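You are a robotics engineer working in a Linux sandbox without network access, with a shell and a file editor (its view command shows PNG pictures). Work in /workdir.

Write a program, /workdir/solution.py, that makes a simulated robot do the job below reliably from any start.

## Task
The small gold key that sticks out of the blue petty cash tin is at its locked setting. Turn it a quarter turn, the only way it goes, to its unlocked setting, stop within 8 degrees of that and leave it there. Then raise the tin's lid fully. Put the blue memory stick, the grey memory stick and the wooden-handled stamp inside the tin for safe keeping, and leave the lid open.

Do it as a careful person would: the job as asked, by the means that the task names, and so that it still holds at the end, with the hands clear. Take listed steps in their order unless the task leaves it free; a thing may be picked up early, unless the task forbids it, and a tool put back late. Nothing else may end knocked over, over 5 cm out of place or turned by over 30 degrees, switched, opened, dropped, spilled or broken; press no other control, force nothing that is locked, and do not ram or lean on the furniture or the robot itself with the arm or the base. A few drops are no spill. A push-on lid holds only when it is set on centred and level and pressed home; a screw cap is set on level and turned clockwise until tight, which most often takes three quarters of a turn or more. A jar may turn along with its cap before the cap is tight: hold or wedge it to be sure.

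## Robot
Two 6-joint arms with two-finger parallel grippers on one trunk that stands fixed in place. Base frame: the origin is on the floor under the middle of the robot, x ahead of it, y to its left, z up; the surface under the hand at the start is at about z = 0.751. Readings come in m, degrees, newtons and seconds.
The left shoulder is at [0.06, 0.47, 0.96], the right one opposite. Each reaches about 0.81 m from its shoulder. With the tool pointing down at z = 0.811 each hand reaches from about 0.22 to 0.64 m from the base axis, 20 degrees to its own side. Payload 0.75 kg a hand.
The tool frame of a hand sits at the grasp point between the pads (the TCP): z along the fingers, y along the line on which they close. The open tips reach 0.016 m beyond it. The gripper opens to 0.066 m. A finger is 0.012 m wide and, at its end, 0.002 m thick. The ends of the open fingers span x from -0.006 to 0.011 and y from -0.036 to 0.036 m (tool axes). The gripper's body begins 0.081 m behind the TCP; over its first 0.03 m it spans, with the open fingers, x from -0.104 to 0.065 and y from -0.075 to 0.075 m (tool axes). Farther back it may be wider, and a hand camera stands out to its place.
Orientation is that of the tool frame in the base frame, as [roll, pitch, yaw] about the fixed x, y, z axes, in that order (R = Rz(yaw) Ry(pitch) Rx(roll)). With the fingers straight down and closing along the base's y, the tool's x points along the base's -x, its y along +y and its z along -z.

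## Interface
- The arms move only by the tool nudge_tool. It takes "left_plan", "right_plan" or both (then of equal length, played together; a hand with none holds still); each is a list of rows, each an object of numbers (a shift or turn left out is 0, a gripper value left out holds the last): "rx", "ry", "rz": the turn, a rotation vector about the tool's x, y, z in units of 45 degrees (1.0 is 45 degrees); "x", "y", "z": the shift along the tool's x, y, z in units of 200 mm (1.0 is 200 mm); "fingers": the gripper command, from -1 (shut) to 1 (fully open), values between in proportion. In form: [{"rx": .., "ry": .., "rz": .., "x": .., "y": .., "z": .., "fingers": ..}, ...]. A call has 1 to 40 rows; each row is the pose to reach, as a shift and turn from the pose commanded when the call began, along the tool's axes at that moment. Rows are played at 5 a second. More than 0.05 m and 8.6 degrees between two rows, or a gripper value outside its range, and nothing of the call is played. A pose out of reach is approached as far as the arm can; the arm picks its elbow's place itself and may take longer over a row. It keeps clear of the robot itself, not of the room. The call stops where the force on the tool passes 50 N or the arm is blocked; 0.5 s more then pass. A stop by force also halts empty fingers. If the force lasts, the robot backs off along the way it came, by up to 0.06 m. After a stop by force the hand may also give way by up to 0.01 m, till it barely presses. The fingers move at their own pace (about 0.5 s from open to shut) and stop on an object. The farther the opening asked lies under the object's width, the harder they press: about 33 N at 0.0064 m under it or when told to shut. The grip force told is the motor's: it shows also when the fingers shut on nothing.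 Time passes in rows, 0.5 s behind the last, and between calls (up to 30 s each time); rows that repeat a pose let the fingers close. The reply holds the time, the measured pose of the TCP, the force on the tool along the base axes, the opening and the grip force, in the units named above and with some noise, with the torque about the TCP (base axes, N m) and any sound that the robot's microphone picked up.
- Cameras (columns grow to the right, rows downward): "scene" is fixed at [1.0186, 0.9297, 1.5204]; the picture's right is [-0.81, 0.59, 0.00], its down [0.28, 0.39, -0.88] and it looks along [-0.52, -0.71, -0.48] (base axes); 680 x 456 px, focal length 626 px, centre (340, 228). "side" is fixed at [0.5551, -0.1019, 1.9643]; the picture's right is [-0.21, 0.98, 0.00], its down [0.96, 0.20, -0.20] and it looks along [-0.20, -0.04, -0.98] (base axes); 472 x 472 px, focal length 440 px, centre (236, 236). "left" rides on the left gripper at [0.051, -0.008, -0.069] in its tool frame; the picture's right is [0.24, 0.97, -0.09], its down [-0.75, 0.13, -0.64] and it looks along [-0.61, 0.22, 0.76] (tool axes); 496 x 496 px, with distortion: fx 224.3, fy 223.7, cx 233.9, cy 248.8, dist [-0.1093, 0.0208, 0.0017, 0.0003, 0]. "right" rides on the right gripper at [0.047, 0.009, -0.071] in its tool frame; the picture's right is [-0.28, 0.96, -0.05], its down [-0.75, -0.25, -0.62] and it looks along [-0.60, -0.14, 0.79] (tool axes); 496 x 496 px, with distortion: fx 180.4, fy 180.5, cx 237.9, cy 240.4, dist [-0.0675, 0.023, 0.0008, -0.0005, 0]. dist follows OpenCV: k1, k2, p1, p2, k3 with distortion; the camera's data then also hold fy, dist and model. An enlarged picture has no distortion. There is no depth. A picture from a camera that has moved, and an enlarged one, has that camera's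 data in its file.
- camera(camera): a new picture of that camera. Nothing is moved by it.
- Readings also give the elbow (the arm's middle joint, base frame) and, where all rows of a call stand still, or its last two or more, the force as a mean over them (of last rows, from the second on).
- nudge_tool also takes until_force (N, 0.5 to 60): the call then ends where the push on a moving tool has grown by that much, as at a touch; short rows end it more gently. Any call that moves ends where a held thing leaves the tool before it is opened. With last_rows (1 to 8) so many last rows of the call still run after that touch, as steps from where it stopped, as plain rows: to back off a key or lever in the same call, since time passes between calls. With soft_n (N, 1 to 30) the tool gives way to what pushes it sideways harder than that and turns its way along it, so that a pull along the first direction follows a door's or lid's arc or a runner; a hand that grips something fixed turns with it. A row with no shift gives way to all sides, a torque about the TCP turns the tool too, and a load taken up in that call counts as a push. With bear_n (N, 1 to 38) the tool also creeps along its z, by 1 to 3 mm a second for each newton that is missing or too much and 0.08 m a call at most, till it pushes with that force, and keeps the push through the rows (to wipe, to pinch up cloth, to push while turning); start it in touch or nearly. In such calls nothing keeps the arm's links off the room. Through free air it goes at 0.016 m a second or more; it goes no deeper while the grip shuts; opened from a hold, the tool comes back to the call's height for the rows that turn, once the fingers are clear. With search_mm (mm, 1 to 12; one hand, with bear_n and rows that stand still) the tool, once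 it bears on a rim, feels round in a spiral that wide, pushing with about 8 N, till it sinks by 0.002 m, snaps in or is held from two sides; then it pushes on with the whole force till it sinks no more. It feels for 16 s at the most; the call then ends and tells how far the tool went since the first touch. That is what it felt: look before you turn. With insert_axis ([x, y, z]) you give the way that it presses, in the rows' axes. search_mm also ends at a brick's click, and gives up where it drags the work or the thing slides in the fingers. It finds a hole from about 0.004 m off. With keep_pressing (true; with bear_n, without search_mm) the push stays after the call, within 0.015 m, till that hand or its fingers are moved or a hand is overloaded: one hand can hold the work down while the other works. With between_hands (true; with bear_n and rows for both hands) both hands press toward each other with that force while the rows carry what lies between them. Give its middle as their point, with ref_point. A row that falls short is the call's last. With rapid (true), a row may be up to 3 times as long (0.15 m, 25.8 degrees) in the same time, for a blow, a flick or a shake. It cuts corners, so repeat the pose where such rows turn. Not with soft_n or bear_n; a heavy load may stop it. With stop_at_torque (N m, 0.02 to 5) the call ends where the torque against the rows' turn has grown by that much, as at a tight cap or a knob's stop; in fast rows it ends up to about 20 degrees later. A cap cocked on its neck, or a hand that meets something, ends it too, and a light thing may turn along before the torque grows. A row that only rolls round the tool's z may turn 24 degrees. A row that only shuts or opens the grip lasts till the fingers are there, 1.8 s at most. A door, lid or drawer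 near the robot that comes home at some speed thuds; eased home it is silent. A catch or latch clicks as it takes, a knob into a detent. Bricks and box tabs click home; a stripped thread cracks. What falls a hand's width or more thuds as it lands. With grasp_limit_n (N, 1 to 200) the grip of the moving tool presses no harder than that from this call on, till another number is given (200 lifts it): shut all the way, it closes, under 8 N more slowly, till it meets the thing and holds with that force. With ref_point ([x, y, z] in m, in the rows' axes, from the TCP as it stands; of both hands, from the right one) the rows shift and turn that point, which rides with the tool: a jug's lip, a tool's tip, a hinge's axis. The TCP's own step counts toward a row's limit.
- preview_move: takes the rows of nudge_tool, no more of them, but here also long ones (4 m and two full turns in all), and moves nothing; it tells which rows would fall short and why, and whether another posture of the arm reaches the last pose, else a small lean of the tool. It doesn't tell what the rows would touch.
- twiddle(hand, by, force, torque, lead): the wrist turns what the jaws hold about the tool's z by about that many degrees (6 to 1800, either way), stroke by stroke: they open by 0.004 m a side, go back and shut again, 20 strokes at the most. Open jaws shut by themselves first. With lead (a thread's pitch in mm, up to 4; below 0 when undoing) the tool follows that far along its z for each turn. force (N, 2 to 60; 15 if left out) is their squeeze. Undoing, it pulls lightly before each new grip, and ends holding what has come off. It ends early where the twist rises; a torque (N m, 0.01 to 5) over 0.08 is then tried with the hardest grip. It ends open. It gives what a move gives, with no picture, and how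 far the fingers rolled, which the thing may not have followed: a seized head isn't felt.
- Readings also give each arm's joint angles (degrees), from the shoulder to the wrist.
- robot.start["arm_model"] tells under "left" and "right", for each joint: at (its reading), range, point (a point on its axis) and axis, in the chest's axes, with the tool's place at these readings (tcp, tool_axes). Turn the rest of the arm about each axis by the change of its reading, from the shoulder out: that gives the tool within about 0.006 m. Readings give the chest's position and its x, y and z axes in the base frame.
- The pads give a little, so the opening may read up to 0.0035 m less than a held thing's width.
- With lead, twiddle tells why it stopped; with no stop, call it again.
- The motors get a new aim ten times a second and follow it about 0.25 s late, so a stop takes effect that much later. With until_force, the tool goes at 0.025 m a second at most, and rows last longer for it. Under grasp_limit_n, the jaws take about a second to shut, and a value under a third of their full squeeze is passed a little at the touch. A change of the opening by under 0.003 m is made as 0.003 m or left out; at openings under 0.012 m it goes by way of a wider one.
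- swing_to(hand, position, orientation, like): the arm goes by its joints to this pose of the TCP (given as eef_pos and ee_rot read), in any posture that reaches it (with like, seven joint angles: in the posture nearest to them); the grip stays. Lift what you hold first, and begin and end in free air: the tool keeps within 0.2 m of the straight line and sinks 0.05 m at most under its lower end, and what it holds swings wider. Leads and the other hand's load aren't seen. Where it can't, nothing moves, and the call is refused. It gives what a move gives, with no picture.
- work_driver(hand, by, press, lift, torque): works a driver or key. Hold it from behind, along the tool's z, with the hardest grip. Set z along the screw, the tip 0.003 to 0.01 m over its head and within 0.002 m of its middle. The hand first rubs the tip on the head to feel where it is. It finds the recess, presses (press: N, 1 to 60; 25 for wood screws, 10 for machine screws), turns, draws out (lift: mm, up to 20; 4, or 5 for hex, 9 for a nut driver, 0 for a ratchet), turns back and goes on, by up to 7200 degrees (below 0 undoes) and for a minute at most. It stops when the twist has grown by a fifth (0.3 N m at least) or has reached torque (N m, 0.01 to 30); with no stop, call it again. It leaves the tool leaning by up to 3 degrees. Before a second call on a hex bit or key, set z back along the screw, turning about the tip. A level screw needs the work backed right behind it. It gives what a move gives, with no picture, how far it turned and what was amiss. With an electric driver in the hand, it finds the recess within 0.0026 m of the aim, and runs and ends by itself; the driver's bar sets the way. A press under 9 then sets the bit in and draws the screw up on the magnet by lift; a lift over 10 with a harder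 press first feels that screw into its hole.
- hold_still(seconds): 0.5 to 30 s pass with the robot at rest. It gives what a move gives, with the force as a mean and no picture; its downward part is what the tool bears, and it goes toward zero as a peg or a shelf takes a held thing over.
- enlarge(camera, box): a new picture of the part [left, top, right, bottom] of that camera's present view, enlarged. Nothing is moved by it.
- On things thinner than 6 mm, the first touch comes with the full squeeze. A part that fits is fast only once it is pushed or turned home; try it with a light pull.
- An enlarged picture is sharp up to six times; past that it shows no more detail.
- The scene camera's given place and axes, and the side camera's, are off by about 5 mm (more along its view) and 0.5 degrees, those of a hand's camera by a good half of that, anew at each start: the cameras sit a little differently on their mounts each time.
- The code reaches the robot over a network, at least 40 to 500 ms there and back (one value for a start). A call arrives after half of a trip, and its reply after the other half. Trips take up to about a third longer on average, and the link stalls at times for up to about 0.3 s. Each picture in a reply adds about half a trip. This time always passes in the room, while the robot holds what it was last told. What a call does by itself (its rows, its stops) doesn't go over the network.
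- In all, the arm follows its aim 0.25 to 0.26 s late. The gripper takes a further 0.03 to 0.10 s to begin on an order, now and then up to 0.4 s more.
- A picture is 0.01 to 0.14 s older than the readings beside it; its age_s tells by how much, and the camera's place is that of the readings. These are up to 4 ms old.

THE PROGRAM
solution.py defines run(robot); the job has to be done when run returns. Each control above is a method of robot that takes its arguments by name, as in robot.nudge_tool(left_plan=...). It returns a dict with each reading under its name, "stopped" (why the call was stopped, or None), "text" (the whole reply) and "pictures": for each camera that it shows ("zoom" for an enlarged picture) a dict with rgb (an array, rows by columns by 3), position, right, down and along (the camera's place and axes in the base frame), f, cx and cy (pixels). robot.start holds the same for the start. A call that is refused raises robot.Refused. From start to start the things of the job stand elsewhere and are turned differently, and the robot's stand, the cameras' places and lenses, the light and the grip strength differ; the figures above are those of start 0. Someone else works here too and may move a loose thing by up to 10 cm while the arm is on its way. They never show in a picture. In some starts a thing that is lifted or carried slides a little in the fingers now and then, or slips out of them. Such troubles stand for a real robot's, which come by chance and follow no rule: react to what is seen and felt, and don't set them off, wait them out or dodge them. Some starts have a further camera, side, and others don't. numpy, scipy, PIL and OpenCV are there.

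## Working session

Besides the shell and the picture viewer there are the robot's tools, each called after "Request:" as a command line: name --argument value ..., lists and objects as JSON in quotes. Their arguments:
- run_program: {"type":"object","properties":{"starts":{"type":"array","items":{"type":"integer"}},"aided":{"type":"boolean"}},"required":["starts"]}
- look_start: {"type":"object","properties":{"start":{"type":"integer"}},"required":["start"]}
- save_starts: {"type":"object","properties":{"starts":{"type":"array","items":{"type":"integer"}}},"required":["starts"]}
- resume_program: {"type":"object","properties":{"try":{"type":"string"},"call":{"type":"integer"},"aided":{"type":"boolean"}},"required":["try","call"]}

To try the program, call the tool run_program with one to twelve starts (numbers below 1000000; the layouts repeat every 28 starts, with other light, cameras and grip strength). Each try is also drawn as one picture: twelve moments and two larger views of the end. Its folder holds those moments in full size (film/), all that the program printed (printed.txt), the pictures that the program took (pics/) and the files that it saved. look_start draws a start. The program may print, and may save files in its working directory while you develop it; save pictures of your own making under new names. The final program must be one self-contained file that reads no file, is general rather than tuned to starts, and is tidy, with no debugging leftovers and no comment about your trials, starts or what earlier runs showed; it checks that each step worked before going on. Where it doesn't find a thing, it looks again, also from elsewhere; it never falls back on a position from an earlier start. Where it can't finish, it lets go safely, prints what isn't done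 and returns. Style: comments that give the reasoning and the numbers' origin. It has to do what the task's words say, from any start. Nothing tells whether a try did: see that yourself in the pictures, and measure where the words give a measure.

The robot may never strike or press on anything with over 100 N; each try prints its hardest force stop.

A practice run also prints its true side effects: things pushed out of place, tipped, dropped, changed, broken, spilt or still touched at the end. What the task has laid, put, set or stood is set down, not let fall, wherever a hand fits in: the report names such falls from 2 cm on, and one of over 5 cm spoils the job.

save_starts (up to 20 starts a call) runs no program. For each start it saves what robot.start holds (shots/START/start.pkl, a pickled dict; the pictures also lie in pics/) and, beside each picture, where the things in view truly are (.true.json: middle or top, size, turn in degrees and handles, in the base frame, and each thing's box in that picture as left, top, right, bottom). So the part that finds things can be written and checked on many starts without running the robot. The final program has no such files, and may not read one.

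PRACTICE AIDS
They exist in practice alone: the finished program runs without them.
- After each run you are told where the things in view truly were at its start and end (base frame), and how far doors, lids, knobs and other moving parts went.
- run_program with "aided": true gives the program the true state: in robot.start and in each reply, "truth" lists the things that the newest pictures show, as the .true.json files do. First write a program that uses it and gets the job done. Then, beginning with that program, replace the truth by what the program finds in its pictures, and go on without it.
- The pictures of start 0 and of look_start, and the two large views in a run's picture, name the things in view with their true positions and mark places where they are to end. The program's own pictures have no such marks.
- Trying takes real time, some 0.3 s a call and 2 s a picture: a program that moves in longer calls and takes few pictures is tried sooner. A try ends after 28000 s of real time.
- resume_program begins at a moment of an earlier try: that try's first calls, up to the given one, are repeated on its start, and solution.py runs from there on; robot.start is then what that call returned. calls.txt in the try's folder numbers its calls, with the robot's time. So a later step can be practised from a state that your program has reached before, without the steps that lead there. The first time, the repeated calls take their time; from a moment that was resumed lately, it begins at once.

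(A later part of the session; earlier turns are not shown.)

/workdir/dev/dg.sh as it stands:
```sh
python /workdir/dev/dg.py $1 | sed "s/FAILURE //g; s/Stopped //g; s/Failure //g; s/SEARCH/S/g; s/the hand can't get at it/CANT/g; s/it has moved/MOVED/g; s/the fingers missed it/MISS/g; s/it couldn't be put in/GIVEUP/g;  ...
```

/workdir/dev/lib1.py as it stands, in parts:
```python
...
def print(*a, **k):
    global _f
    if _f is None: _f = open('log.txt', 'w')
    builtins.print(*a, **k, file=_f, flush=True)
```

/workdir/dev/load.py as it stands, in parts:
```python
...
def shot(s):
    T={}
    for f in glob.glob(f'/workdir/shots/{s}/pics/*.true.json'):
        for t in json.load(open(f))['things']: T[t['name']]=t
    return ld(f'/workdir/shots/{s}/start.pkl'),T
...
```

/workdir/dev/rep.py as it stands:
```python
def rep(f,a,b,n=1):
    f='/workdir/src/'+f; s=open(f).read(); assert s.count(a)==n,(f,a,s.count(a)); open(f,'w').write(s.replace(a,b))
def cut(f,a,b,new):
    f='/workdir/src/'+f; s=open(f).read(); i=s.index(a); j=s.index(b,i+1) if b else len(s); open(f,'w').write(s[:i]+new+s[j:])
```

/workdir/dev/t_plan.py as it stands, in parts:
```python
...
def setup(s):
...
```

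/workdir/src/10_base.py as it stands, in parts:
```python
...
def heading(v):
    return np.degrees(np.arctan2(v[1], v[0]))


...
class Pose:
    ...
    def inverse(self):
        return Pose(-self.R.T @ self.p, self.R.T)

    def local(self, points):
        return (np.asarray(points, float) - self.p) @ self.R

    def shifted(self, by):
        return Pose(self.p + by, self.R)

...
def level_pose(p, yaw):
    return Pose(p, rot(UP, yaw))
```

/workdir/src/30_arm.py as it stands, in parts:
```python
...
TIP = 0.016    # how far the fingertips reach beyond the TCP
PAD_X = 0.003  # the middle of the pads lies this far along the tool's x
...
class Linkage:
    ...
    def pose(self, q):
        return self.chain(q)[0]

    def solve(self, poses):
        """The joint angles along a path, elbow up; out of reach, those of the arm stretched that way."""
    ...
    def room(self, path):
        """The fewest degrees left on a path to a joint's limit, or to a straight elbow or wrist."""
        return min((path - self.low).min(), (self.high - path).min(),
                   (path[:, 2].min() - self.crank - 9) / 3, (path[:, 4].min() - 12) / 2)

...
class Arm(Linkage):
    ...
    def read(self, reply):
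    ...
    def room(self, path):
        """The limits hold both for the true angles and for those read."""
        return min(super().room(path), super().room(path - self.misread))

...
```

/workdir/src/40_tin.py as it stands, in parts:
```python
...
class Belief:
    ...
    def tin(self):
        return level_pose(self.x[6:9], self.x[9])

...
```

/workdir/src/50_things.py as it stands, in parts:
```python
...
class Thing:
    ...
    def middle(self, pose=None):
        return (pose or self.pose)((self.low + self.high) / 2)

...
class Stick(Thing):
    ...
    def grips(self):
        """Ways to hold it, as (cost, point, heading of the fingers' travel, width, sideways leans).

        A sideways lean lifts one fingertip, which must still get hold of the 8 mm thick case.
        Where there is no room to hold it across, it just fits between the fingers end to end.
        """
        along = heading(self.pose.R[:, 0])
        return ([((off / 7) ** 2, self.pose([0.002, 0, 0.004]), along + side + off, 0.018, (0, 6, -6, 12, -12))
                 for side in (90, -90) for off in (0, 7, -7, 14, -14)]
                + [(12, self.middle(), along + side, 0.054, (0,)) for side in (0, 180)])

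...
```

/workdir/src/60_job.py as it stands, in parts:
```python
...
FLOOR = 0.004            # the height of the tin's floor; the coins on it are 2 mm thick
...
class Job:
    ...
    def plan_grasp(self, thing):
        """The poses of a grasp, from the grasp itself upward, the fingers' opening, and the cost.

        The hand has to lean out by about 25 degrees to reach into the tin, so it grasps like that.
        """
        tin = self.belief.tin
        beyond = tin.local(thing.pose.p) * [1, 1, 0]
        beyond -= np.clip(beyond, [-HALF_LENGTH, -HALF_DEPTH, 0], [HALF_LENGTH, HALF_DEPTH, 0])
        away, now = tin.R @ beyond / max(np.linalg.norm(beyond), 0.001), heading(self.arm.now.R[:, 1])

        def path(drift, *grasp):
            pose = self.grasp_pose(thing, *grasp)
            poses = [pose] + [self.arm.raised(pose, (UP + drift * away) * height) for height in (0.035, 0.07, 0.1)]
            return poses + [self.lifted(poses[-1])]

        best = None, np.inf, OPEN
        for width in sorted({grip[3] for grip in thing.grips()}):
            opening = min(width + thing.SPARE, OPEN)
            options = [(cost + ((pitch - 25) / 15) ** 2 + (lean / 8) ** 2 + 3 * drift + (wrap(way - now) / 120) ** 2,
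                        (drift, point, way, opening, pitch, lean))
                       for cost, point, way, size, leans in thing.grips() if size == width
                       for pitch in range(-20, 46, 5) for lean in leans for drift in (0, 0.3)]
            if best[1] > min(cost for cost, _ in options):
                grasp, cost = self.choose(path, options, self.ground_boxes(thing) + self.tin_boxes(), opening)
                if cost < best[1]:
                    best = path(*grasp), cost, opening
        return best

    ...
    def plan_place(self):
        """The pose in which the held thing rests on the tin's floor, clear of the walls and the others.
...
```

```bash
cd /workdir && cat > dev/t_far2.py <<'EOF'
exec(open('/workdir/dev/load.py').read())
rng=np.random.default_rng(0); D=[]
for s in range(28):
    st,T=shot(s); c=np.array(T['archive memory stick']['centre'][:2]); t=T['petty cash tin']['centre']
    sh=np.array([0.06,0.47 if t[1]>-0.25 else -0.47]); D.append(c-sh)
D=np.array(D); print(np.linalg.norm(D,axis=1).round(3))
a=rng.uniform(0,2*np.pi,20000); r=rng.uniform(.03,.1,20000)
d=np.linalg.norm(D[rng.integers(0,28,20000)]+np.c_[np.cos(a),np.sin(a)]*r[:,None],axis=1)
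for lim in (.72,.73,.74,.75,.76,.77,.78): print(lim,(d>lim).mean().round(3))
EOF
python dev/t_far2.py; awk '{printf "%s:%s:%s ", $1,$2,substr($4,1,1)}' runs/055_start987652/calls.txt; echo; sh dev/dg.sh 052 | cut -c1-170
```

```text
[0.67  0.685 0.666 0.686 0.52  0.664 0.666 0.617 0.687 0.621 0.677 0.687 0.438 0.676 0.669 0.678 0.655 0.694 0.661 0.685 0.641 0.692 0.678 0.634 0.682 0.668 0.679 0.606]
0.72 0.177
0.73 0.129
0.74 0.089
0.75 0.054
0.76 0.028
0.77 0.012
0.78 0.003
1:0.3:e 2:1.0:e 3:2.3:s 4:6.6:n 5:6.8:e 6:12.1:n 7:12.4:e 8:14.4:n 9:14.6:e 10:16.0:n 11:16.9:n 12:17.9:n 13:18.8:n 14:19.9:n 15:21.8:n 16:22.9:n 17:24.0:n 18:24.3:e 19:25.6:n 20:26.5:n 21:27.4:n 22:28.5:n 23:30.4:n 24:31.6:n 25:31.8:e 26:33.2:n 27:34.3:n 28:38.1:n 29:39.6:n 30:40.8:n 31:42.1:n 32:42.3:e 33:43.8:n 34:44.0:e 35:46.0:n 36:47.2:n 37:48.5:n 38:50.0:n 39:50.2:e 40:54.9:n 41:56.0:n 42:58.0:n 43:59.9:n 44:64.2:n 45:65.3:n 46:67.1:n 47:72.6:n 48:72.8:e 49:80.7:n 50:80.9:e 51:83.6:n 52:83.8:e 53:85.2:n 54:86.3:n 55:87.2:n 56:88.2:n 57:89.1:n 58:90.3:n 59:93.2:n 60:96.0:n 61:96.2:e 62:98.3:n 63:99.4:n 64:100.5:n 65:101.5:n 66:102.3:n 67:103.5:n 68:105.4:n 69:106.5:n 70:106.7:e 71:111.3:n 72:111.5:e 73:114.1:n 74:114.4:e 75:115.8:n 76:116.7:n 77:117.8:n 78:118.7:n 79:119.7:n 80:120.8:n 81:122.0:n 82:123.9:n 83:126.6:n 84:126.8:e 85:129.1:n 86:129.3:e 87:131.5:n 88:131.7:e 89:135.1:n 90:135.3:e 91:137.6:n 92:137.8:e 93:139.2:n 94:140.3:n 95:141.2:n 96:142.2:n 97:143.1:n 98:144.1:n 99:145.1:n 100:146.3:n 101:147.4:n 102:149.3:n 103:151.9:n 104:152.1:e 105:154.3:n 106:154.5:e 107:156.7:n 108:156.9:e 109:160.7:n 110:160.9:e 111:163.8:n 112:164.1:e 113:167.7:n 114:167.8:e 115:171.6:n 116:171.8:e 117:172.6:e 118:173.2:e 119:178.6:n 120:178.8:e 121:181.2:n 122:181.4:e 123:182.8:n 124:183.8:n 125:184.9:n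 126:185.8:n 127:186.8:n 128:187.7:n 129:188.6:n 130:189.6:n 131:190.5:n 132:191.7:n 133:192.8:n 134:195.9:n 135:199.0:n 136:199.2:e 137:201.2:n 138:202.4:n 139:203.4:n 140:204.5:n 141:205.6:n 142:207.6:n 143:208.7:n 144:208.9:e 145:213.8:n 146:214.0:e 147:215.9:n 148:216.1:e 149:217.5:n 150:218.6:n 151:219.9:n 152:222.4:n 153:225.9:n 154:226.1:e 155:228.2:n 156:229.3:n 157:230.2:n 158:231.4:n 159:233.3:n 160:234.4:n 161:234.6:e 162:238.2:n 163:238.4:e 164:242.8:n 165:243.0:e 166:247.4:n 167:247.7:e 168:254.3:n 
start112 lowq(c2,0.43) K2 T.25 K6 T-.05 K46 T.32 K102 L9 w12 b0 b0 w17 P2 g2 g0 w17 P2 s0 s0 w27 P0 K96 END t 195.1 calls 119 pics 26
start113 lowq(c2,0.45) K5 T-.03 K50 T.25 K101 L8 w13 b1 b0 w17 P3 S g9 g1 w17 P3 s0 s0 w28 P0 K100 END t 188.7 calls 114 pics 26
start114 K6 T.03 K47 T.30 K102 L9 w12 b0 b0 w17 P1 g2 g0 w17 P2 s0 s0 w27 P0 K100 END t 162.3 calls 115 pics 25
start115 K1 T-.03 K45 T.37 K101 L8 w13 b1 b1 w17 P1 g6 g1 w17 P4 s0 s0 w27 P0 K100 END t 184.2 calls 109 pics 25
start116 K4 T-.12 K50 T.33 K102 L8 w12 b2 b1 w17 P0 g1 g0 w17 P2 s0 s0 w28 P1 K95 END t 203.6 calls 112 pics 25
start117 K5 T-.06 K53 T.24 K101 L9 w12 b4 b3 w18 P1 g6 g2 w18 P2 S s0 s0 w28 P0 K99 END t 197.7 calls 115 pics 26
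start118 K1 T.26 K2 T-.07 K55 T.31 K102 L7 w12 b1 b0 w17 P1 S g2 g0 w17 P3 s0 s0 w29 P0 K101 END t 203.2 calls 123 pics 27
start119 K2 T-.08 K45 T.28 K101 L10 w12 b3 b3 w17 P2 g9 g0 w17 P1 s0 s0 w26 P0 S K101 END t 182.4 calls 115 pics 26
start120 K1 T.21 K6 T-.01 K53 T.32 K102 L8 w14 b1 b0 w17 P1 g4 g4 w18 P6 S s0 s0 w28 P0 K66 T.34 K102 END t 198.1 calls 129 pics 28
start121 K14 T-.04 K44 T.32 K102 L8 w13 b2 b5 b3 w17 P1 g5 g0 w17 P2 s0 s0 w28 P0 K100 END t 177.6 calls 111 pics 26
```

View /workdir/runs/055_start987652/film.png

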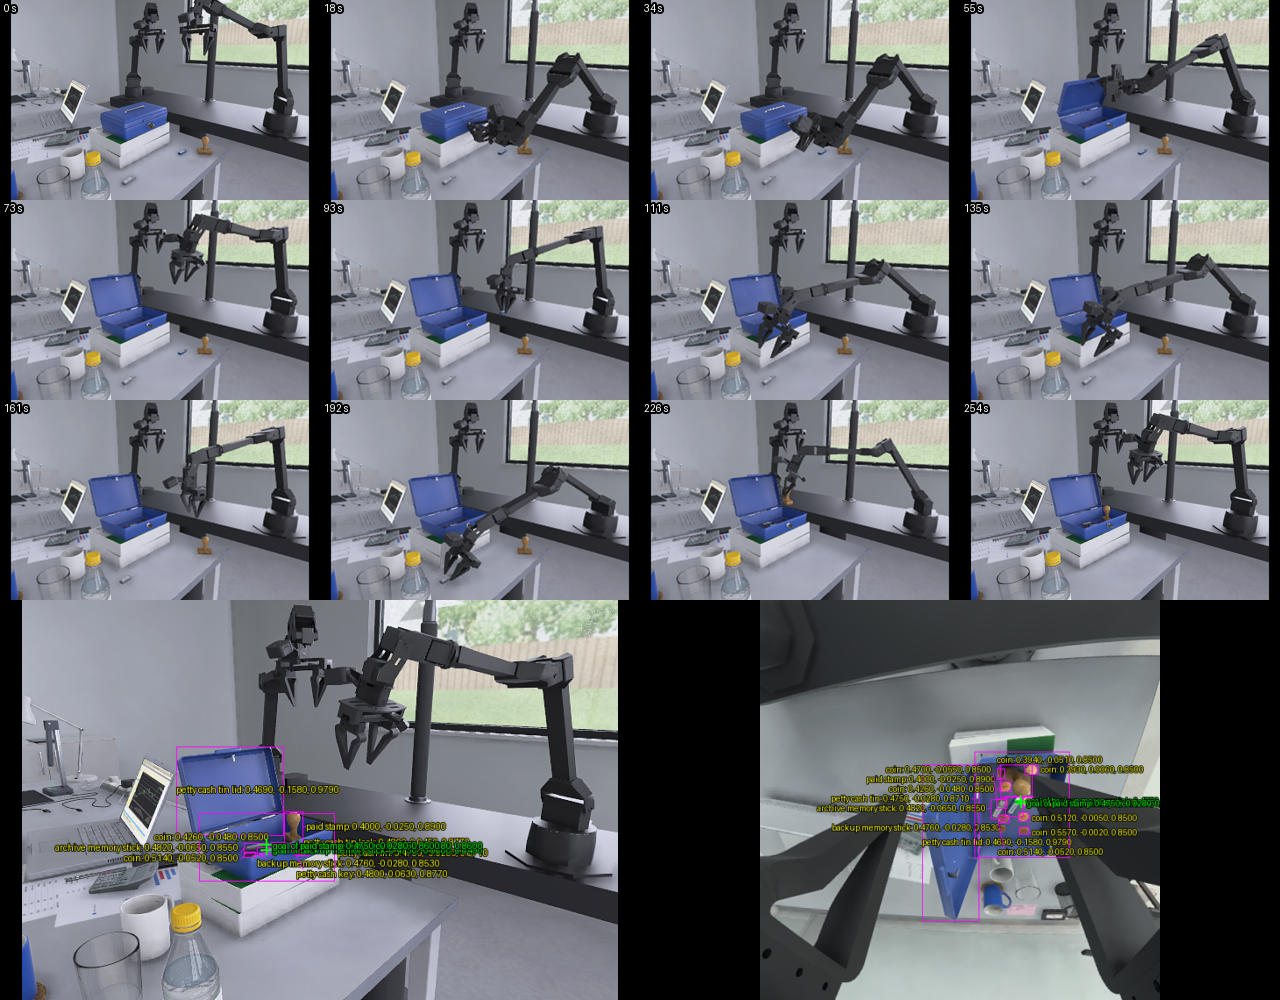

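```bash
cd /workdir && cat dev/rep.py && python - <<'EOF'
exec(open('/workdir/dev/rep.py').read())
rep('50_things.py','''        Where there is no room to hold it across, it just fits between the fingers end to end.
        """
        along = heading(self.pose.R[:, 0])
        return ([((off / 7) ** 2, self.pose([0.002, 0, 0.004]), along + side + off, 0.018, (0, 6, -6, 12, -12))
                 for side in (90, -90) for off in (0, 7, -7, 14, -14)]
''','''        Where its middle is out of reach, an end of the case or the plug will do. Where there is
        no room to hold it across, it just fits between the fingers end to end.
        """
        along = heading(self.pose.R[:, 0])
        return ([(cost + (off / 7) ** 2, self.pose([x, 0, 0.004]), along + side + off, 0.018, (0, 6, -6, 12, -12))
                 for cost, x in ((0, 0.002), (5, 0.015), (5, -0.015), (14, 0.027))
                 for side in (90, -90) for off in (0, 7, -7, 14, -14)]
''')
rep('60_job.py','for pitch in range(-20, 46, 5) for lean','for pitch in range(-20, 56, 5) for lean')
EOF
cat > dev/t_far.py <<'EOF'
exec(open('/workdir/dev/t_plan.py').read().split("def describe")[0])
j=setup(26); j.belief.x[11]=105
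th=j.things[1]; j.things[0].pose=j.belief.tin*level_pose([0,-.02,FLOOR],40); j.things[0].stowed=True
p0=th.pose
for flip in (0,180):
  for k in np.linspace(0.4,1.1,8):
    th.pose=p0.shifted(np.array([0.08,-0.029,0])*k)*level_pose([.006,0,0],flip)*level_pose([-.006,0,0],0)
    t0=time.time(); poses,c,o=j.plan_grasp(th); t1=time.time()
    q=j.arm.solve(poses)
    j.held=th,poses[0].inverse()*th.pose,poses[0]; j.arm.width=.017
    p,pc=j.plan_place(); end=p*j.held[1]; j.held=None
    print(flip, round(k,1), round(np.linalg.norm((th.middle()-j.arm.shoulder)[:2]),3), 'c',round(c,1), 'tip',th.pose.local(poses[0]([PAD_X,0,TIP])).round(3), poses[0].R[:,2].round(2), q[0].round(0), round(j.arm.room(q),1), f'{t1-t0:.0f}s place',round(pc,1),j.belief.tin.local(th.middle(end)).round(3), 'tilt',round(np.degrees(np.arccos(min(end.R[2,2],1)))))
EOF
OMP_NUM_THREADS=1 python dev/t_far.py; sed -n '80,200p' dev/hooks.py
```

```text
def rep(f,a,b,n=1):
    f='/workdir/src/'+f; s=open(f).read(); assert s.count(a)==n,(f,a,s.count(a)); open(f,'w').write(s.replace(a,b))
def cut(f,a,b,new):
    f='/workdir/src/'+f; s=open(f).read(); i=s.index(a); j=s.index(b,i+1) if b else len(s); open(f,'w').write(s[:i]+new+s[j:])
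0 0.4 0.713 c 4.5 tip [ 0.005 -0.001  0.007] [ 0.63 -0.2  -0.75] [ 26.  65.  48. -12.  27.  35.] 5.1 0s place 8.8 [0.    0.015 0.014] tilt 12
0 0.5 0.721 c 11.0 tip [ 0.005 -0.002  0.007] [ 0.67 -0.28 -0.69] [25. 65. 51. -5. 19. 22.] 3.3 1s place 8.1 [-0.     0.015  0.019] tilt 23
0 0.6 0.73 c 12.1 tip [ 0.005 -0.002  0.007] [ 0.67 -0.28 -0.69] [25. 67. 46. -4. 21. 22.] 3.0 1s place 8.1 [-0.     0.015  0.019] tilt 23
0 0.7 0.738 c 15.6 tip [ 0.018 -0.002  0.007] [ 0.67 -0.28 -0.69] [25. 66. 47. -5. 20. 23.] 3.9 1s place 5.4 [ 0.075 -0.015  0.014] tilt 12
0 0.8 0.747 c 36.1 tip [ 0.03  -0.002  0.007] [ 0.67 -0.28 -0.69] [26. 66. 49. -6. 20. 25.] 3.8 2s place 2.7 [ 0.075 -0.015  0.014] tilt 12
0 0.9 0.755 c 56.4 tip [ 0.019 -0.002  0.008] [ 0.73 -0.28 -0.63] [ 26.  69.  44. -13.  16.  31.] 0.9 2s place 8.1 [-0.     0.015  0.019] tilt 23
0 1.0 0.764 c 87.7 tip [ 0.031 -0.002  0.008] [ 0.73 -0.28 -0.63] [ 26.  68.  45. -15.  16.  33.] 1.5 2s place 5.8 [0.06  0.015 0.014] tilt 12
0 1.1 0.772 c 148.9 tip [ 0.032 -0.002  0.008] [ 0.78 -0.27 -0.56] [ 27.  69.  46. -35.  11.  54.] -0.7 2s place 5.1 [0.075 0.015 0.014] tilt 12
180 0.4 0.713 c 4.3 tip [0.    0.001 0.007] [ 0.56 -0.21 -0.8 ] [26. 66. 44. -5. 34. 29.] 4.2 0s place 5.8 [-0.     0.015  0.014] tilt 12
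180 0.5 0.721 c 7.3 tip [-0.     0.001  0.007] [ 0.6  -0.28 -0.75] [25. 65. 47.  1. 26. 18.] 5.0 0s place 5.1 [-0.     0.015  0.014] tilt 12
180 0.6 0.73 c 10.3 tip [-0.001  0.002  0.007] [ 0.67 -0.28 -0.69] [25. 65. 50. -5. 19. 23.] 3.5 1s place 8.2 [-0.     0.015  0.019] tilt 23
180 0.7 0.738 c 15.4 tip [-0.001  0.002  0.007] [ 0.67 -0.28 -0.69] [25. 67. 45. -4. 22. 22.] 2.5 1s place 8.2 [-0.     0.015  0.019] tilt 23
180 0.8 0.747 c 27.1 tip [-0.018  0.002  0.007] [ 0.67 -0.28 -0.69] [26. 66. 49. -6. 20. 25.] 3.8 2s place 2.7 [ 0.075 -0.015  0.014] tilt 12
180 0.9 0.755 c 53.5 tip [-0.018  0.002  0.007] [ 0.67 -0.28 -0.69] [26. 68. 43. -5. 22. 24.] 1.9 2s place 2.7 [ 0.075 -0.015  0.014] tilt 12
180 1.0 0.764 c 78.7 tip [-0.019  0.002  0.008] [ 0.73 -0.28 -0.63] [ 26.  68.  45. -15.  16.  33.] 1.5 2s place 5.2 [0.06  0.015 0.014] tilt 12
180 1.1 0.772 c 139.9 tip [-0.02   0.002  0.008] [ 0.78 -0.27 -0.56] [ 27.  69.  46. -35.  11.  54.] -0.7 2s place 5.1 [0.075 0.015 0.014] tilt 12
_wrap(Job, 'plan_place', lambda j, r: log(f"   place cost {r[1]:.1f} {j.belief.tin.local(r[0].p).round(3)} {_ori(r[0])}"))
_fi = Failure.__init__
def _finit(s, *a): log('FAILURE', type(s).__name__, *a); _fi(s, *a)
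Failure.__init__ = _finit
_run = run
def run(robot):
    try: _run(_Robot(robot))
    except BaseException: log('CRASH', _tb.format_exc()); raise
    finally:
        log('END t', _S['t'], 'calls', _S['calls'], 'pics', _S['n']); _pk.dump(_S.get('moves'), open('moves.pkl', 'wb'))
```

```bash
cd /workdir && python - <<'EOF'
exec(open('/workdir/dev/rep.py').read())
cut('50_things.py','''        return ([(cost + (off / 7) ** 2, self.pose([x''','''                + [(12, self.middle()''','''        return ([(cost + (off / 7) ** 2, self.pose([x, 0, 0.004]), along + side + off, 0.018, range(-lean, lean + 1, 6))
                 for cost, x, lean in ((0, 0.002, 12), (5, 0.015, 12), (5, -0.015, 12), (14, 0.026, 6))
                 for side in (90, -90) for off in range(-28, 29, 7)]
''')
EOF
OMP_NUM_THREADS=1 python dev/t_far.py; cat src/*.py dev/hooks.py > solution.py; cat dev/sh.sh
```

```text
0 0.4 0.713 c 4.5 tip [ 0.005 -0.001  0.007] [ 0.63 -0.2  -0.75] [ 26.  65.  48. -12.  27.  35.] 5.1 0s place 8.8 [0.    0.015 0.014] tilt 12
0 0.5 0.721 c 11.0 tip [ 0.005 -0.002  0.007] [ 0.67 -0.28 -0.69] [25. 65. 51. -5. 19. 22.] 3.3 1s place 8.1 [-0.     0.015  0.019] tilt 23
0 0.6 0.73 c 12.1 tip [ 0.005 -0.002  0.007] [ 0.67 -0.28 -0.69] [25. 67. 46. -4. 21. 22.] 3.0 1s place 8.1 [-0.     0.015  0.019] tilt 23
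0 0.7 0.738 c 15.6 tip [ 0.018 -0.002  0.007] [ 0.67 -0.28 -0.69] [25. 66. 47. -5. 20. 23.] 3.9 2s place 5.4 [ 0.075 -0.015  0.014] tilt 12
0 0.8 0.747 c 34.5 tip [ 0.018 -0.002  0.007] [ 0.63 -0.36 -0.69] [23. 69. 41. 12. 24.  2.] 0.9 3s place 7.3 [ 0.075 -0.015  0.014] tilt 12
0 0.9 0.755 c 41.9 tip [ 0.019 -0.002  0.008] [ 0.69 -0.36 -0.63] [24. 69. 44. 12. 16.  1.] 0.9 3s place 7.6 [-0.     0.015  0.019] tilt 23
0 1.0 0.764 c 65.7 tip [ 0.028 -0.001  0.006] [ 0.67 -0.38 -0.64] [ 24.  70.  42.  16.  19. -11.] -0.2 4s place 3.3 [ 0.075 -0.015  0.014] tilt 12
0 1.1 0.772 c 112.8 tip [ 0.028 -0.001  0.006] [ 0.67 -0.38 -0.64] [23. 74. 35. 13. 22. -9.] -3.5 3s place 3.3 [ 0.075 -0.015  0.014] tilt 12
180 0.4 0.713 c 4.3 tip [0.    0.001 0.007] [ 0.56 -0.21 -0.8 ] [26. 66. 44. -5. 34. 29.] 4.2 0s place 5.8 [-0.     0.015  0.014] tilt 12
180 0.5 0.721 c 7.3 tip [-0.     0.001  0.007] [ 0.6  -0.28 -0.75] [25. 65. 47.  1. 26. 18.] 5.0 0s place 5.1 [-0.     0.015  0.014] tilt 12
180 0.6 0.73 c 10.3 tip [-0.001  0.002  0.007] [ 0.67 -0.28 -0.69] [25. 65. 50. -5. 19. 23.] 3.5 1s place 8.2 [-0.     0.015  0.019] tilt 23
180 0.7 0.738 c 15.4 tip [-0.001  0.002  0.007] [ 0.67 -0.28 -0.69] [25. 67. 45. -4. 22. 22.] 2.5 2s place 8.2 [-0.     0.015  0.019] tilt 23
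180 0.8 0.747 c 18.8 tip [-0.018  0.002  0.007] [ 0.63 -0.36 -0.69] [24. 66. 48. 12. 20.  1.] 4.1 2s place 3.1 [ 0.075 -0.015  0.013] tilt 12
180 0.9 0.755 c 29.5 tip [-0.018  0.002  0.007] [ 0.63 -0.36 -0.69] [24. 68. 43. 11. 23.  2.] 1.7 3s place 3.1 [ 0.075 -0.015  0.013] tilt 12
180 1.0 0.764 c 36.7 tip [-0.019  0.002  0.008] [ 0.69 -0.36 -0.63] [24. 68. 45. 11. 15.  2.] 1.6 3s place 5.4 [ 0.075 -0.     0.019] tilt 23
180 1.1 0.772 c 66.4 tip [-0.019  0.002  0.008] [ 0.69 -0.36 -0.63] [24. 71. 40.  9. 18.  4.] -1.3 3s place 5.4 [ 0.075 -0.     0.019] tilt 23
#!/bin/bash
# sh.sh RUN from to : short log between calls
awk -v a=$2 -v b=$3 '/^c[0-9]+ /{c=substr($1,2)+0} c>=a&&c<=b' /workdir/runs/$1/log.txt | sed -E 's/ dq \[[^]]*\]//; s/match tin r[0-9]+ //; s/ s-?0\.[0-9]+ lid/ lid/; s/ q=\[[^]]*\]//; s/ t[0-9]+ play//; s/<[a-z_]+//; s/ tw=.*//; s/ gf=[0-9.]+//'
```

Request:
run_program --starts '[53982,987652]' --aided true

```text
start 53982: the program ran to its end; ended at 205 s after 118 calls; force stops 0; side effects: none; picture: runs/056_start53982/film.png
truly, at the start (base frame, m): petty cash tin lock middle [0.514, 0.086, 0.887], turned to 0.0 degrees (shut 0.0, open 90.0); petty cash tin lid middle [0.511, 0.015, 0.929], turned to -0.0 degrees (shut 0.0, open 105.0); backup memory stick middle [0.415, 0.162, 0.752], turned 97.0 degrees; archive memory stick middle [0.676, 0.185, 0.752], turned 93.0 degrees; petty cash tin middle [0.511, 0.012, 0.879], turned 178.0 degrees; paid stamp middle [0.294, 0.041, 0.787], turned -96.0 degrees; petty cash key middle [0.514, 0.103, 0.885], turned 178.0 degrees; laptop lid middle [0.534, -0.591, 0.874], turned to 116.3 degrees (shut 0.0, open 116.0)
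truly, at the end (base frame, m): petty cash tin lock middle [0.513, 0.084, 0.885], turned to 90.0 degrees (shut 0.0, open 90.0); petty cash tin lid middle [0.507, -0.12, 0.987], turned to 105.0 degrees (shut 0.0, open 105.0); backup memory stick middle [0.527, 0.009, 0.861], turned -120.0 degrees; cash box top [0.51, 0.01, 0.856], turned 179.0 degrees; archive memory stick middle [0.512, -0.023, 0.863], turned 47.0 degrees; petty cash tin middle [0.51, 0.01, 0.879], turned 179.0 degrees; paid stamp middle [0.438, 0.009, 0.898], turned -111.0 degrees; petty cash key middle [0.512, 0.101, 0.885], turned 6.0 degrees; coin middle [0.428, 0.042, 0.858], turned 6.0 degrees; coin middle [0.461, -0.01, 0.858], turned -165.0 degrees; coin middle [0.505, -0.016, 0.858], turned 148.0 degrees; coin middle [0.549, -0.012, 0.858], turned 101.0 degrees; coin middle [0.581, -0.018, 0.858], turned 54.0 degrees; ream of paper middle [0.521, -0.006, 0.826], turned -176.0 degrees; lid middle [0.837, 0.254, 0.958], turned 116.0 degrees; laptop lid middle [0.534, -0.591, 0.874], turned to 116.3 degrees (shut 0.0, open 116.0)
truly, parts that move: petty cash tin lock turns from 0 (shut) to 90 (open) degrees: 0 at the start, 0 to 90 on the way, 90 at the end; petty cash tin lid turns from 0 (shut) to 105 (open) degrees: -0 at the start, -0 to 105 on the way, 105 at the end; laptop lid turns from 0 (shut) to 116 (open) degrees: 116.3 at the start, 116.3 to 116.3 on the way, 116.3 at the end; calculator divide key slides from 0 (shut) to 2 (open) mm: -0 at the start, -0 to -0 on the way, -0 at the end; calculator power-off key slides from 0 (shut) to 2 (open) mm: -0 at the start, -0 to -0 on the way, -0 at the end; calculator times key slides from 0 (shut) to 2 (open) mm: -0 at the start, -0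 to -0 on the way, -0 at the end

start 987652: the program ran to its end; ended at 193 s after 124 calls; force stops 0; side effects: none; picture: runs/056_start987652/film.png
truly, at the start (base frame, m): petty cash tin lock middle [0.479, 0.048, 0.879], turned to 0.0 degrees (shut 0.0, open 90.0); petty cash tin lid middle [0.475, -0.023, 0.921], turned to -0.0 degrees (shut 0.0, open 105.0); backup memory stick middle [0.37, 0.161, 0.745], turned 85.0 degrees; archive memory stick middle [0.652, 0.122, 0.745], turned 91.0 degrees; petty cash tin middle [0.475, -0.025, 0.871], turned 178.0 degrees; paid stamp middle [0.313, 0.235, 0.78], turned -57.0 degrees; petty cash key middle [0.479, 0.066, 0.877], turned 178.0 degrees; ream of paper middle [0.474, -0.055, 0.819], turned 180.0 degrees
truly, at the end (base frame, m): petty cash tin lock middle [0.48, 0.045, 0.877], turned to 90.0 degrees (shut 0.0, open 90.0); petty cash tin lid middle [0.469, -0.158, 0.979], turned to 105.0 degrees (shut 0.0, open 105.0); backup memory stick middle [0.477, -0.028, 0.853], turned 61.0 degrees; cash box top [0.475, -0.028, 0.849], turned 177.0 degrees; archive memory stick middle [0.431, -0.016, 0.855], turned 7.0 degrees; petty cash tin middle [0.475, -0.028, 0.871], turned 177.0 degrees; paid stamp middle [0.399, -0.057, 0.89], turned -57.0 degrees; petty cash key middle [0.48, 0.063, 0.877], turned 0.0 degrees; coin middle [0.469, 0.002, 0.85], turned -89.0 degrees; coin middle [0.436, -0.001, 0.85], turned -41.0 degrees; coin middle [0.393, 0.005, 0.85], turned 5.0 degrees; coin middle [0.513, -0.005, 0.85], turned -136.0 degrees; coin middle [0.557, -0.002, 0.85], turned 177.0 degrees; coin middle [0.469, -0.053, 0.85], turned 147.0 degrees; coin middle [0.514,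 -0.052, 0.85], turned 99.0 degrees; coin middle [0.546, -0.059, 0.85], turned 52.0 degrees
truly, parts that move: petty cash tin lock turns from 0 (shut) to 90 (open) degrees: 0 at the start, 0 to 90 on the way, 90 at the end; petty cash tin lid turns from 0 (shut) to 105 (open) degrees: -0 at the start, -0 to 105 on the way, 105 at the end; calculator power-off key slides from 0 (shut) to 2 (open) mm: -0 at the start, -0 to -0 on the way, -0 at the end; calculator divide key slides from 0 (shut) to 2 (open) mm: -0 at the start, -0 to -0 on the way, -0 at the end; calculator times key slides from 0 (shut) to 2 (open) mm: -0 at the start, -0 to -0 on the way, -0 at the end; calculator root key slides from 0 (shut) to 2 (open) mm: -0 at the start, -0 to -0 on the way, -0 at the end
```

```bash
cd /workdir && sh dev/dg.sh 056; for s in 53982 987652; do echo == $s; n=$(grep -n "grasp grey" runs/056_start$s/log.txt | head -1 | cut -d: -f1); sed -n "$n,+30p" runs/056_start$s/log.txt | grep -v "spot stamp\|PIC" | sed -E 's/ dq \[[^]]*\]//; s/ t[0-9]+ play//; s/<[a-z_]+//; s/ tw=.*//; s/ gf=[0-9.]+//' | cut -c1-200; done
```

```text
start53982 K5/0.0k0 T.26 K5/0.0k0 T-.02 K54/36.1k0 T.30 K103/90.0k-0 L9/8.3 w12 b3 b2 w17 P1 S g4 g2 w17 P2 s0 s0 w28 P0 K101/90.0k0 END t 205.0 calls 118 pics 27
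start987652 K14/0.0k0 T.24 K7/0.0k0 T-.05 K54/34.3k0 T.28 K102/90.0k0 L8/7.4 w12 b0 b1 w17 P2 g7 g2 w17 P14 s0 s0 w28 P8 K101/90.0k1 END t 193.1 calls 124 pics 26
== 53982
grasp grey cost 3.5 open 0.034 [0.685 0.195 0.765] z[ 0.49 -0.12 -0.86] y[ 0.07 0.99 -0.1 ]
c70 travel n=14 p=[0.679 0.196 0.865] err=[-1. -1.1 0.2] 0.1d q=[26. 55. 43. -7. 52. 26.] F=[-26. 14. 0.] w=0.0661
spot grey True [0.684 0.193 0.751] z0 0.747 yaw -176 up 1.0 sc [0.97] TRUE [0.676 0.185 0.752] z0 0.748 yaw 93.0 tilt 90
grasp grey cost 1.7 open 0.034 [0.682 0.196 0.767] z[ 0.49 -0.12 -0.86] y[ 0.06 0.99 -0.1 ]
c72 pick_up n=5 p=[0.683 0.196 0.801] err=[ 0.1 0.5 -0.4] 0.5d q=[26. 61. 45. -9. 44. 29.] F=[ 8. -3. 5.] w=0.034
spot grey True [0.684 0.194 0.751] z0 0.747 yaw -177 up 1.0 sc [0.94] TRUE [0.676 0.185 0.752] z0 0.748 yaw 93.0 tilt 90
c74 pick_up n=2 p=[0.683 0.195 0.782] err=[ 1. -1.4 -0.5] 0.4d q=[25. 63. 44. -8. 43. 28.] F=[-28. 12. 4.] w=0.034
c75 touch_down n=2 p=[0.682 0.196 0.771] err=[ 0. 0.2 -1.4] 0.4d q=[26. 64. 45. -9. 41. 29.] F=[ 3. -2. 4.] w=0.034
c76 touch_down n=1 p=[0.682 0.196 0.768] err=[-0.3 0.3 -0.7] 0.2d q=[26. 64. 45. -9. 42. 29.] F=[-28. 14. 5.] w=0.034
c77 touch_down n=1 p=[0.684 0.195 0.768] err=[ 1.5 -1.1 1.7] 0.5d q=[25. 64. 44. -9. 41. 28.] F=[-10. 5. 4.] w=0.034
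c78 touch_down n=1 p=[0.685 0.196 0.767] err=[ 2.4 -0.4 4.3] 1.0d q=[25. 64. 45. -9. 40. 29.] F=[14. -6. 5.] w=0.0338
c79 pick_up n=1 p=[0.685 0.195 0.767] err=[-0. -0.3 -0.1] 0.1d q=[ 26. 64. 45. -10. 40. 29.] F=[ 17. -10. -0.] w=0.0342
c80 grip (0,) w=0.0171 p=[0.6853 0.1955 0.7673] F=[13. -6. 1.]
c81 pick_up n=11 p=[0.662 0.206 0.953] err=[0.1 0.4 1.3] 0.2d q=[25. 46. 44. -7. 60. 26.] F=[ 2. -1. -6.] w=0.0171
place cost 1.7 [ 0.002 -0.029 0.024] z[ 0.32 -0.42 -0.85] y[ 0.68 0.73 -0.11]
c82 travel n=14 p=[ 0.519 -0.007 0.956] err=[0.5 1.7 3. ] 0.4d q=[45. 46. 45. 5. 58. 2.] F=[-14. 13. -6.] w=0.0171
match tin r33 q=0.78 tin [0.52 0.018 0.85 ] -0.6 s0.000 lid 105.4 key 102.0 tip [ 1. -28.7 91.7] innov [ 0.4 -0.7 0.5] TRUE [0.51, 0.01] 0.852 -1.0 tilt0 lid 105.0 lock 90.0 k0
c84 set_down n=4 p=[ 0.523 -0.011 0.895] err=[1.2 1. 1.5] 0.3d q=[45. 49. 50. 6. 50. 1.] F=[ 5. -5. 5.] w=0.0169
c85 touch_down n=2 p=[ 0.523 -0.01 0.881] err=[1.2 1.4 0.7] 0.2d q=[45. 50. 51. 6. 48. 1.] F=[ 5. -4. 6.] w=0.0169
c86 touch_down n=1 p=[ 0.523 -0.011 0.879] err=[1.2 1. 1.3] 0.4d q=[45. 50. 51. 5. 47. 1.] F=[-11. 12. 1.] w=0.0169
c87 touch_down n=1 p=[ 0.522 -0.012 0.878] err=[ 0.3 -0.4 3.2] 0.3d q=[45. 50. 51. 6. 47. 1.] F=[-12. 13. 1.] w=0.0169
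c88 touch_down n=1 p=[ 0.524 -0.013 0.877] err=[ 1.9 -1.4 5.7] 1.1d q=[45. 50. 51. 6. 46. 1.] F=[ 14. -13. 11.] w=0.0169
c89 grip (0.030899999999999997,) w=0.031 p=[ 0.5232 -0.0126 0.8753] F=[ 6. -4. 8.]
c90 set_down n=6 p=[ 0.517 -0.008 0.959] err=[-0.3 -0.7 0.7] 0.5d q=[45. 46. 44. 5. 59. 2.] F=[-2. 3. -9.] w=0.031
c91 grip (0.066,) w=0.0661 p=[ 0.5169 -0.0076 0.9597] F=[-4. 3. -9.]
== 987652
grasp grey cost 7.0 open 0.034 [0.653 0.125 0.757] z[ 0.56 -0.14 -0.81] y[ 0.1 0.99 -0.1 ]
c71 travel n=13 p=[0.656 0.122 0.86 ] err=[ 2.6 -3.5 3.3] 0.2d q=[ 34. 57. 43. -15. 47. 37.] F=[-26. 16. 1.] w=0.0659
spot grey True [0.651 0.123 0.745] z0 0.741 yaw -180 up 1.0 sc [0.9] TRUE [0.652 0.122 0.745] z0 0.741 yaw 91.0 tilt 90
grasp grey cost 2.5 open 0.034 [0.648 0.127 0.762] z[ 0.5 -0.18 -0.85] y[-0.01 0.98 -0.21]
c73 pick_up n=6 p=[0.649 0.125 0.8 ] err=[ 0.4 -2.3 2.9] 0.5d q=[ 32. 60. 47. -10. 41. 42.] F=[ 5. -3. 5.] w=0.034
spot grey True [0.649 0.123 0.745] z0 0.741 yaw -178 up 1.0 sc [0.84] TRUE [0.652 0.122 0.745] z0 0.741 yaw 91.0 tilt 90
c75 pick_up n=2 p=[0.647 0.124 0.78 ] err=[ 0.9 -1.8 2.4] 0.6d q=[ 33. 62. 47. -12. 40. 44.] F=[ 6. -3. 5.] w=0.034
c76 settle n=1 p=[0.647 0.125 0.78 ] err=[ 0.9 -1.6 1.9] 0.4d q=[ 33. 62. 47. -12. 40. 44.] F=[ 0. -0. 4.] w=0.034
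c77 settle n=1 p=[0.646 0.127 0.778] err=[-0. 1.1 0.6] 0.4d q=[ 33. 62. 47. -12. 41. 45.] F=[12. -7. -1.] w=0.034
c78 touch_down n=2 p=[0.646 0.127 0.765] err=[-0.3 0.6 -1.7] 0.4d q=[ 33. 64. 47. -12. 39. 45.] F=[-24. 16. 6.] w=0.034
c79 touch_down n=1 p=[0.646 0.126 0.764] err=[ 0.2 -0.3 -0.3] 0.0d q=[ 33. 64. 47. -12. 39. 45.] F=[-18. 12. 5.] w=0.034
c80 touch_down n=1 p=[0.647 0.126 0.762] err=[ 0.6 -0.2 0.7] 0.3d q=[ 33. 64. 47. -12. 38. 45.] F=[ 7. -5. 4.] w=0.034
c81 touch_down n=1 p=[0.647 0.126 0.76 ] err=[ 0.5 -0.4 2.3] 0.1d q=[ 33. 64. 46. -12. 38. 45.] F=[-26. 17. 6.] w=0.034
c82 touch_down n=1 p=[0.648 0.125 0.76 ] err=[ 1.3 -1.3 5.1] 0.6d q=[ 33. 64. 47. -13. 38. 45.] F=[ 14. -10. 10.] w=0.0342
c83 pick_up n=1 p=[0.648 0.125 0.76 ] err=[-0. 0.1 0. ] 0.2d q=[ 33. 64. 47. -13. 38. 45.] F=[-9. 5. 0.] w=0.0338
c84 grip (0,) w=0.0173 p=[0.648 0.1245 0.7605] F=[-11. 6. 0.]
c85 pick_up n=11 p=[0.636 0.135 0.947] err=[ 1.5 -0.5 -0.1] 0.2d q=[32. 48. 42. -8. 59. 38.] F=[-2. 1. -8.] w=0.0171
place cost 14.1 [-0.043 0.013 0.031] z[-0.18 -0.33 -0.93] y[ 0.98 0.06 -0.21]
c86 travel n=17 p=[0.422 0.004 0.957] err=[0.3 0.4 4.8] 0.4d q=[ 45. 49. 36. 21. 89. -39.] F=[-19. 18. -8.] w=0.0171
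match tin r31 q=0.78 tin [ 0.477 -0.025 0.842] -3.0 s-0.004 lid 106.0 key 100.4 tip [-58. 25.2 99. ] innov [ 1.8 2.3 -0.6] TRUE [0.475, -0.028] 0.845 -3.0 tilt0 lid 105.0 lock 90.0 k1
c88 set_down n=5 p=[ 0.432 -0.009 0.894] err=[-0.1 -1.3 1.3] 0.5d q=[ 45. 54. 37. 21. 82. -41.] F=[-12. 13. 2.] w=0.0171
c89 touch_down n=2 p=[ 0.435 -0.011 0.88 ] err=[ 0.1 -0.6 0.5] 0.5d q=[ 45. 56. 36. 21. 81. -41.] F=[-17. 17. 0.] w=0.0171
c90 touch_down n=1 p=[ 0.433 -0.01 0.873] err=[-1.7 0.6 -4. ] 0.3d q=[ 45. 56. 38. 22. 80. -41.] F=[ 14. -13. 9.] w=0.0169
c91 touch_down n=1 p=[ 0.434 -0.009 0.874] err=[-0.4 0.9 0.6] 0.3d q=[ 45. 56. 37. 21. 80. -41.] F=[-25. 24. -2.] w=0.0169
c92 touch_down n=1 p=[ 0.436 -0.011 0.874] err=[ 1.6 -1. 3.4] 0.7d q=[ 45. 56. 37. 21. 80. -41.] F=[-6. 7. 2.] w=0.0169
c93 grip (0.030899999999999997,) w=0.031 p=[ 0.4353 -0.0119 0.8726] F=[-26. 24. -2.]
```

```bash
cd /workdir && cat > dev/probe_down.py <<'EOF'
import numpy as np
from scipy.spatial.transform import Rotation
def run(robot):
    r=robot.start
    def show(tag,r): print(tag, r['left_eef_pos'], r['left_ee_rot'], r['left_wrist_force'], r['left_grip_width'], r['left_joint angles'][1:6:2])
    show('start',r)
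    robot.enlarge(camera='left',box=[100,100,400,400])
    R=Rotation.from_euler('xyz',r['left_ee_rot'],degrees=True).as_matrix(); print(R[:,2].round(2),R[:,1].round(2))
    d=R.T@[0,0,-0.003]/0.2
    for k in range(6):
        show(k,robot.nudge_tool(left_plan=[dict(x=d[0],y=d[1],z=d[2])]))
    robot.enlarge(camera='left',box=[100,100,400,400])
EOF
cp dev/probe_down.py solution.py
```

```text
(no output)
```

Request:
resume_program --try "055_start987652" --call 79

```text
start 987652: the program ran to its end; ended at 126 s after 8 calls; force stops 0; side effects: the hand isn't clear of archive stick; picture: runs/057_start987652/film.png
truly, at the start (base frame, m): petty cash tin lock middle [0.479, 0.048, 0.879], turned to 0.0 degrees (shut 0.0, open 90.0); petty cash tin lid middle [0.475, -0.023, 0.921], turned to -0.0 degrees (shut 0.0, open 105.0); backup memory stick middle [0.37, 0.161, 0.745], turned 85.0 degrees; archive memory stick middle [0.652, 0.122, 0.745], turned 91.0 degrees; petty cash tin middle [0.475, -0.025, 0.871], turned 178.0 degrees; paid stamp middle [0.313, 0.235, 0.78], turned -57.0 degrees; petty cash key middle [0.479, 0.066, 0.877], turned 178.0 degrees; ream of paper middle [0.474, -0.055, 0.819], turned 180.0 degrees
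truly, at the end (base frame, m): petty cash tin lock middle [0.48, 0.045, 0.877], turned to 90.0 degrees (shut 0.0, open 90.0); petty cash tin lid middle [0.469, -0.158, 0.979], turned to 105.0 degrees (shut 0.0, open 105.0); backup memory stick middle [0.476, -0.028, 0.853], turned 62.0 degrees; cash box top [0.475, -0.028, 0.849], turned 177.0 degrees; archive memory stick middle [0.652, 0.122, 0.745], turned 91.0 degrees; petty cash tin middle [0.475, -0.028, 0.871], turned 177.0 degrees; paid stamp middle [0.313, 0.235, 0.78], turned -57.0 degrees; coin middle [0.557, -0.002, 0.85], turned 177.0 degrees; mug middle [0.737, -0.063, 0.786], turned -158.0 degrees; coin middle [0.512, -0.005, 0.85], turned -136.0 degrees; petty cash key middle [0.48, 0.063, 0.877], turned 1.0 degrees; water bottle middle [0.835, 0.216, 0.847], turned 88.0 degrees; water glass middle [0.854, 0.032, 0.788], turned 134.0 degrees; coin middle [0.546, -0.059, 0.85], turned 52.0 degrees; coin middle [0.469, 0.002, 0.85], turned -89.0 degrees; coin middle [0.514, -0.052, 0.85], turned 99.0 degrees
truly, parts that move: petty cash tin lock turns from 0 (shut) to 90 (open) degrees: 0 at the start, 0 to 90 on the way, 90 at the end; petty cash tin lid turns from 0 (shut) to 105 (open) degrees: -0 at the start, -0 to 105 on the way, 105 at the end; calculator power-off key slides from 0 (shut) to 2 (open) mm: -0 at the start, -0 to -0 on the way, -0 at the end; calculator divide key slides from 0 (shut) to 2 (open) mm: -0 at the start, -0 to -0 on the way, -0 at the end; calculator root key slides from 0 (shut) to 2 (open) mm: -0 at the start, -0 to -0 on the way, -0 at the end; calculator times key slides from 0 (shut) to 2 (open) mm: -0 at the start, -0 to -0 on the way, -0 at the end
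start [0.6509, 0.1332, 0.7672] [-162.6, 25.9, -165.5] [-16.5, 10.4, 0.7] 0.034 [64.1, 45.2, 40.5]
[ 0.48 -0.19 -0.86] [-0.11  0.96 -0.27]
0 [0.6513, 0.133, 0.7676] [-162.5, 26.0, -165.4] [3.6, -1.5, 0.3] 0.034 [64.0, 45.2, 40.4]
1 [0.6518, 0.1327, 0.7679] [-162.3, 26.1, -165.4] [-10.1, 6.3, 2.8] 0.034 [64.0, 45.2, 40.2]
2 [0.6527, 0.1322, 0.7685] [-162.1, 26.4, -165.3] [-7.7, 4.8, 3.2] 0.034 [64.0, 45.2, 39.9]
3 [0.653, 0.1319, 0.7683] [-161.9, 26.5, -165.3] [-20.9, 13.2, 6.3] 0.034 [64.1, 45.2, 39.7]
4 [0.6526, 0.1315, 0.7646] [-162.0, 26.4, -165.3] [-26.0, 15.1, 5.6] 0.034 [64.5, 45.0, 39.6]
5 [0.6534, 0.1315, 0.7614] [-162.0, 26.4, -165.3] [-23.6, 14.4, 6.2] 0.034 [65.1, 44.4, 39.6]
```

Request:
resume_program --try "055_start987652" --call 99

```text
start 987652: the program ran to its end; ended at 152 s after 8 calls; force stops 0; side effects: the hand isn't clear of archive stick; picture: runs/058_start987652/film.png
truly, at the start (base frame, m): petty cash tin lock middle [0.479, 0.048, 0.879], turned to 0.0 degrees (shut 0.0, open 90.0); petty cash tin lid middle [0.475, -0.023, 0.921], turned to -0.0 degrees (shut 0.0, open 105.0); backup memory stick middle [0.37, 0.161, 0.745], turned 85.0 degrees; archive memory stick middle [0.652, 0.122, 0.745], turned 91.0 degrees; petty cash tin middle [0.475, -0.025, 0.871], turned 178.0 degrees; paid stamp middle [0.313, 0.235, 0.78], turned -57.0 degrees; petty cash key middle [0.479, 0.066, 0.877], turned 178.0 degrees; ream of paper middle [0.474, -0.055, 0.819], turned 180.0 degrees
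truly, at the end (base frame, m): petty cash tin lock middle [0.48, 0.045, 0.877], turned to 90.0 degrees (shut 0.0, open 90.0); petty cash tin lid middle [0.469, -0.158, 0.979], turned to 105.0 degrees (shut 0.0, open 105.0); backup memory stick middle [0.476, -0.028, 0.853], turned 62.0 degrees; cash box top [0.475, -0.028, 0.849], turned 177.0 degrees; archive memory stick middle [0.652, 0.122, 0.745], turned 91.0 degrees; petty cash tin middle [0.475, -0.028, 0.871], turned 177.0 degrees; paid stamp middle [0.313, 0.235, 0.78], turned -57.0 degrees; coin middle [0.557, -0.002, 0.85], turned 177.0 degrees; mug middle [0.737, -0.063, 0.786], turned -158.0 degrees; coin middle [0.512, -0.005, 0.85], turned -136.0 degrees; water bottle middle [0.835, 0.216, 0.847], turned 88.0 degrees; petty cash key middle [0.48, 0.063, 0.877], turned 1.0 degrees; water glass middle [0.854, 0.032, 0.788], turned 134.0 degrees; coin middle [0.546, -0.059, 0.85], turned 52.0 degrees; coin middle [0.469, 0.002, 0.85], turned -89.0 degrees; coin middle [0.514, -0.052, 0.85], turned 99.0 degrees
truly, parts that move: petty cash tin lock turns from 0 (shut) to 90 (open) degrees: 0 at the start, 0 to 90 on the way, 90 at the end; petty cash tin lid turns from 0 (shut) to 105 (open) degrees: -0 at the start, -0 to 105 on the way, 105 at the end
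start [0.6524, 0.1336, 0.7634] [-163.0, 25.6, -173.1] [-19.3, 10.9, 1.8] 0.034 [64.8, 44.3, 40.6]
[ 0.45 -0.24 -0.86] [ 0.01  0.96 -0.26]
0 [0.6524, 0.1338, 0.7634] [-163.1, 25.6, -173.0] [-11.5, 7.5, 2.8] 0.034 [64.8, 44.3, 40.6]
1 [0.653, 0.1336, 0.7638] [-162.9, 25.8, -173.0] [-21.4, 12.5, 4.5] 0.034 [64.8, 44.3, 40.4]
2 [0.6551, 0.1324, 0.7663] [-162.6, 26.2, -172.8] [-16.0, 9.4, 5.2] 0.034 [64.9, 43.8, 40.3]
3 [0.6553, 0.1321, 0.7638] [-162.5, 26.3, -172.8] [-16.2, 9.4, 6.0] 0.034 [65.1, 43.8, 39.8]
4 [0.6549, 0.1322, 0.7605] [-162.5, 26.2, -172.8] [-24.4, 14.2, 7.9] 0.034 [65.5, 43.7, 39.7]
5 [0.656, 0.1314, 0.7604] [-162.4, 26.4, -172.7] [-25.8, 15.0, 9.5] 0.034 [65.7, 43.5, 39.5]
```

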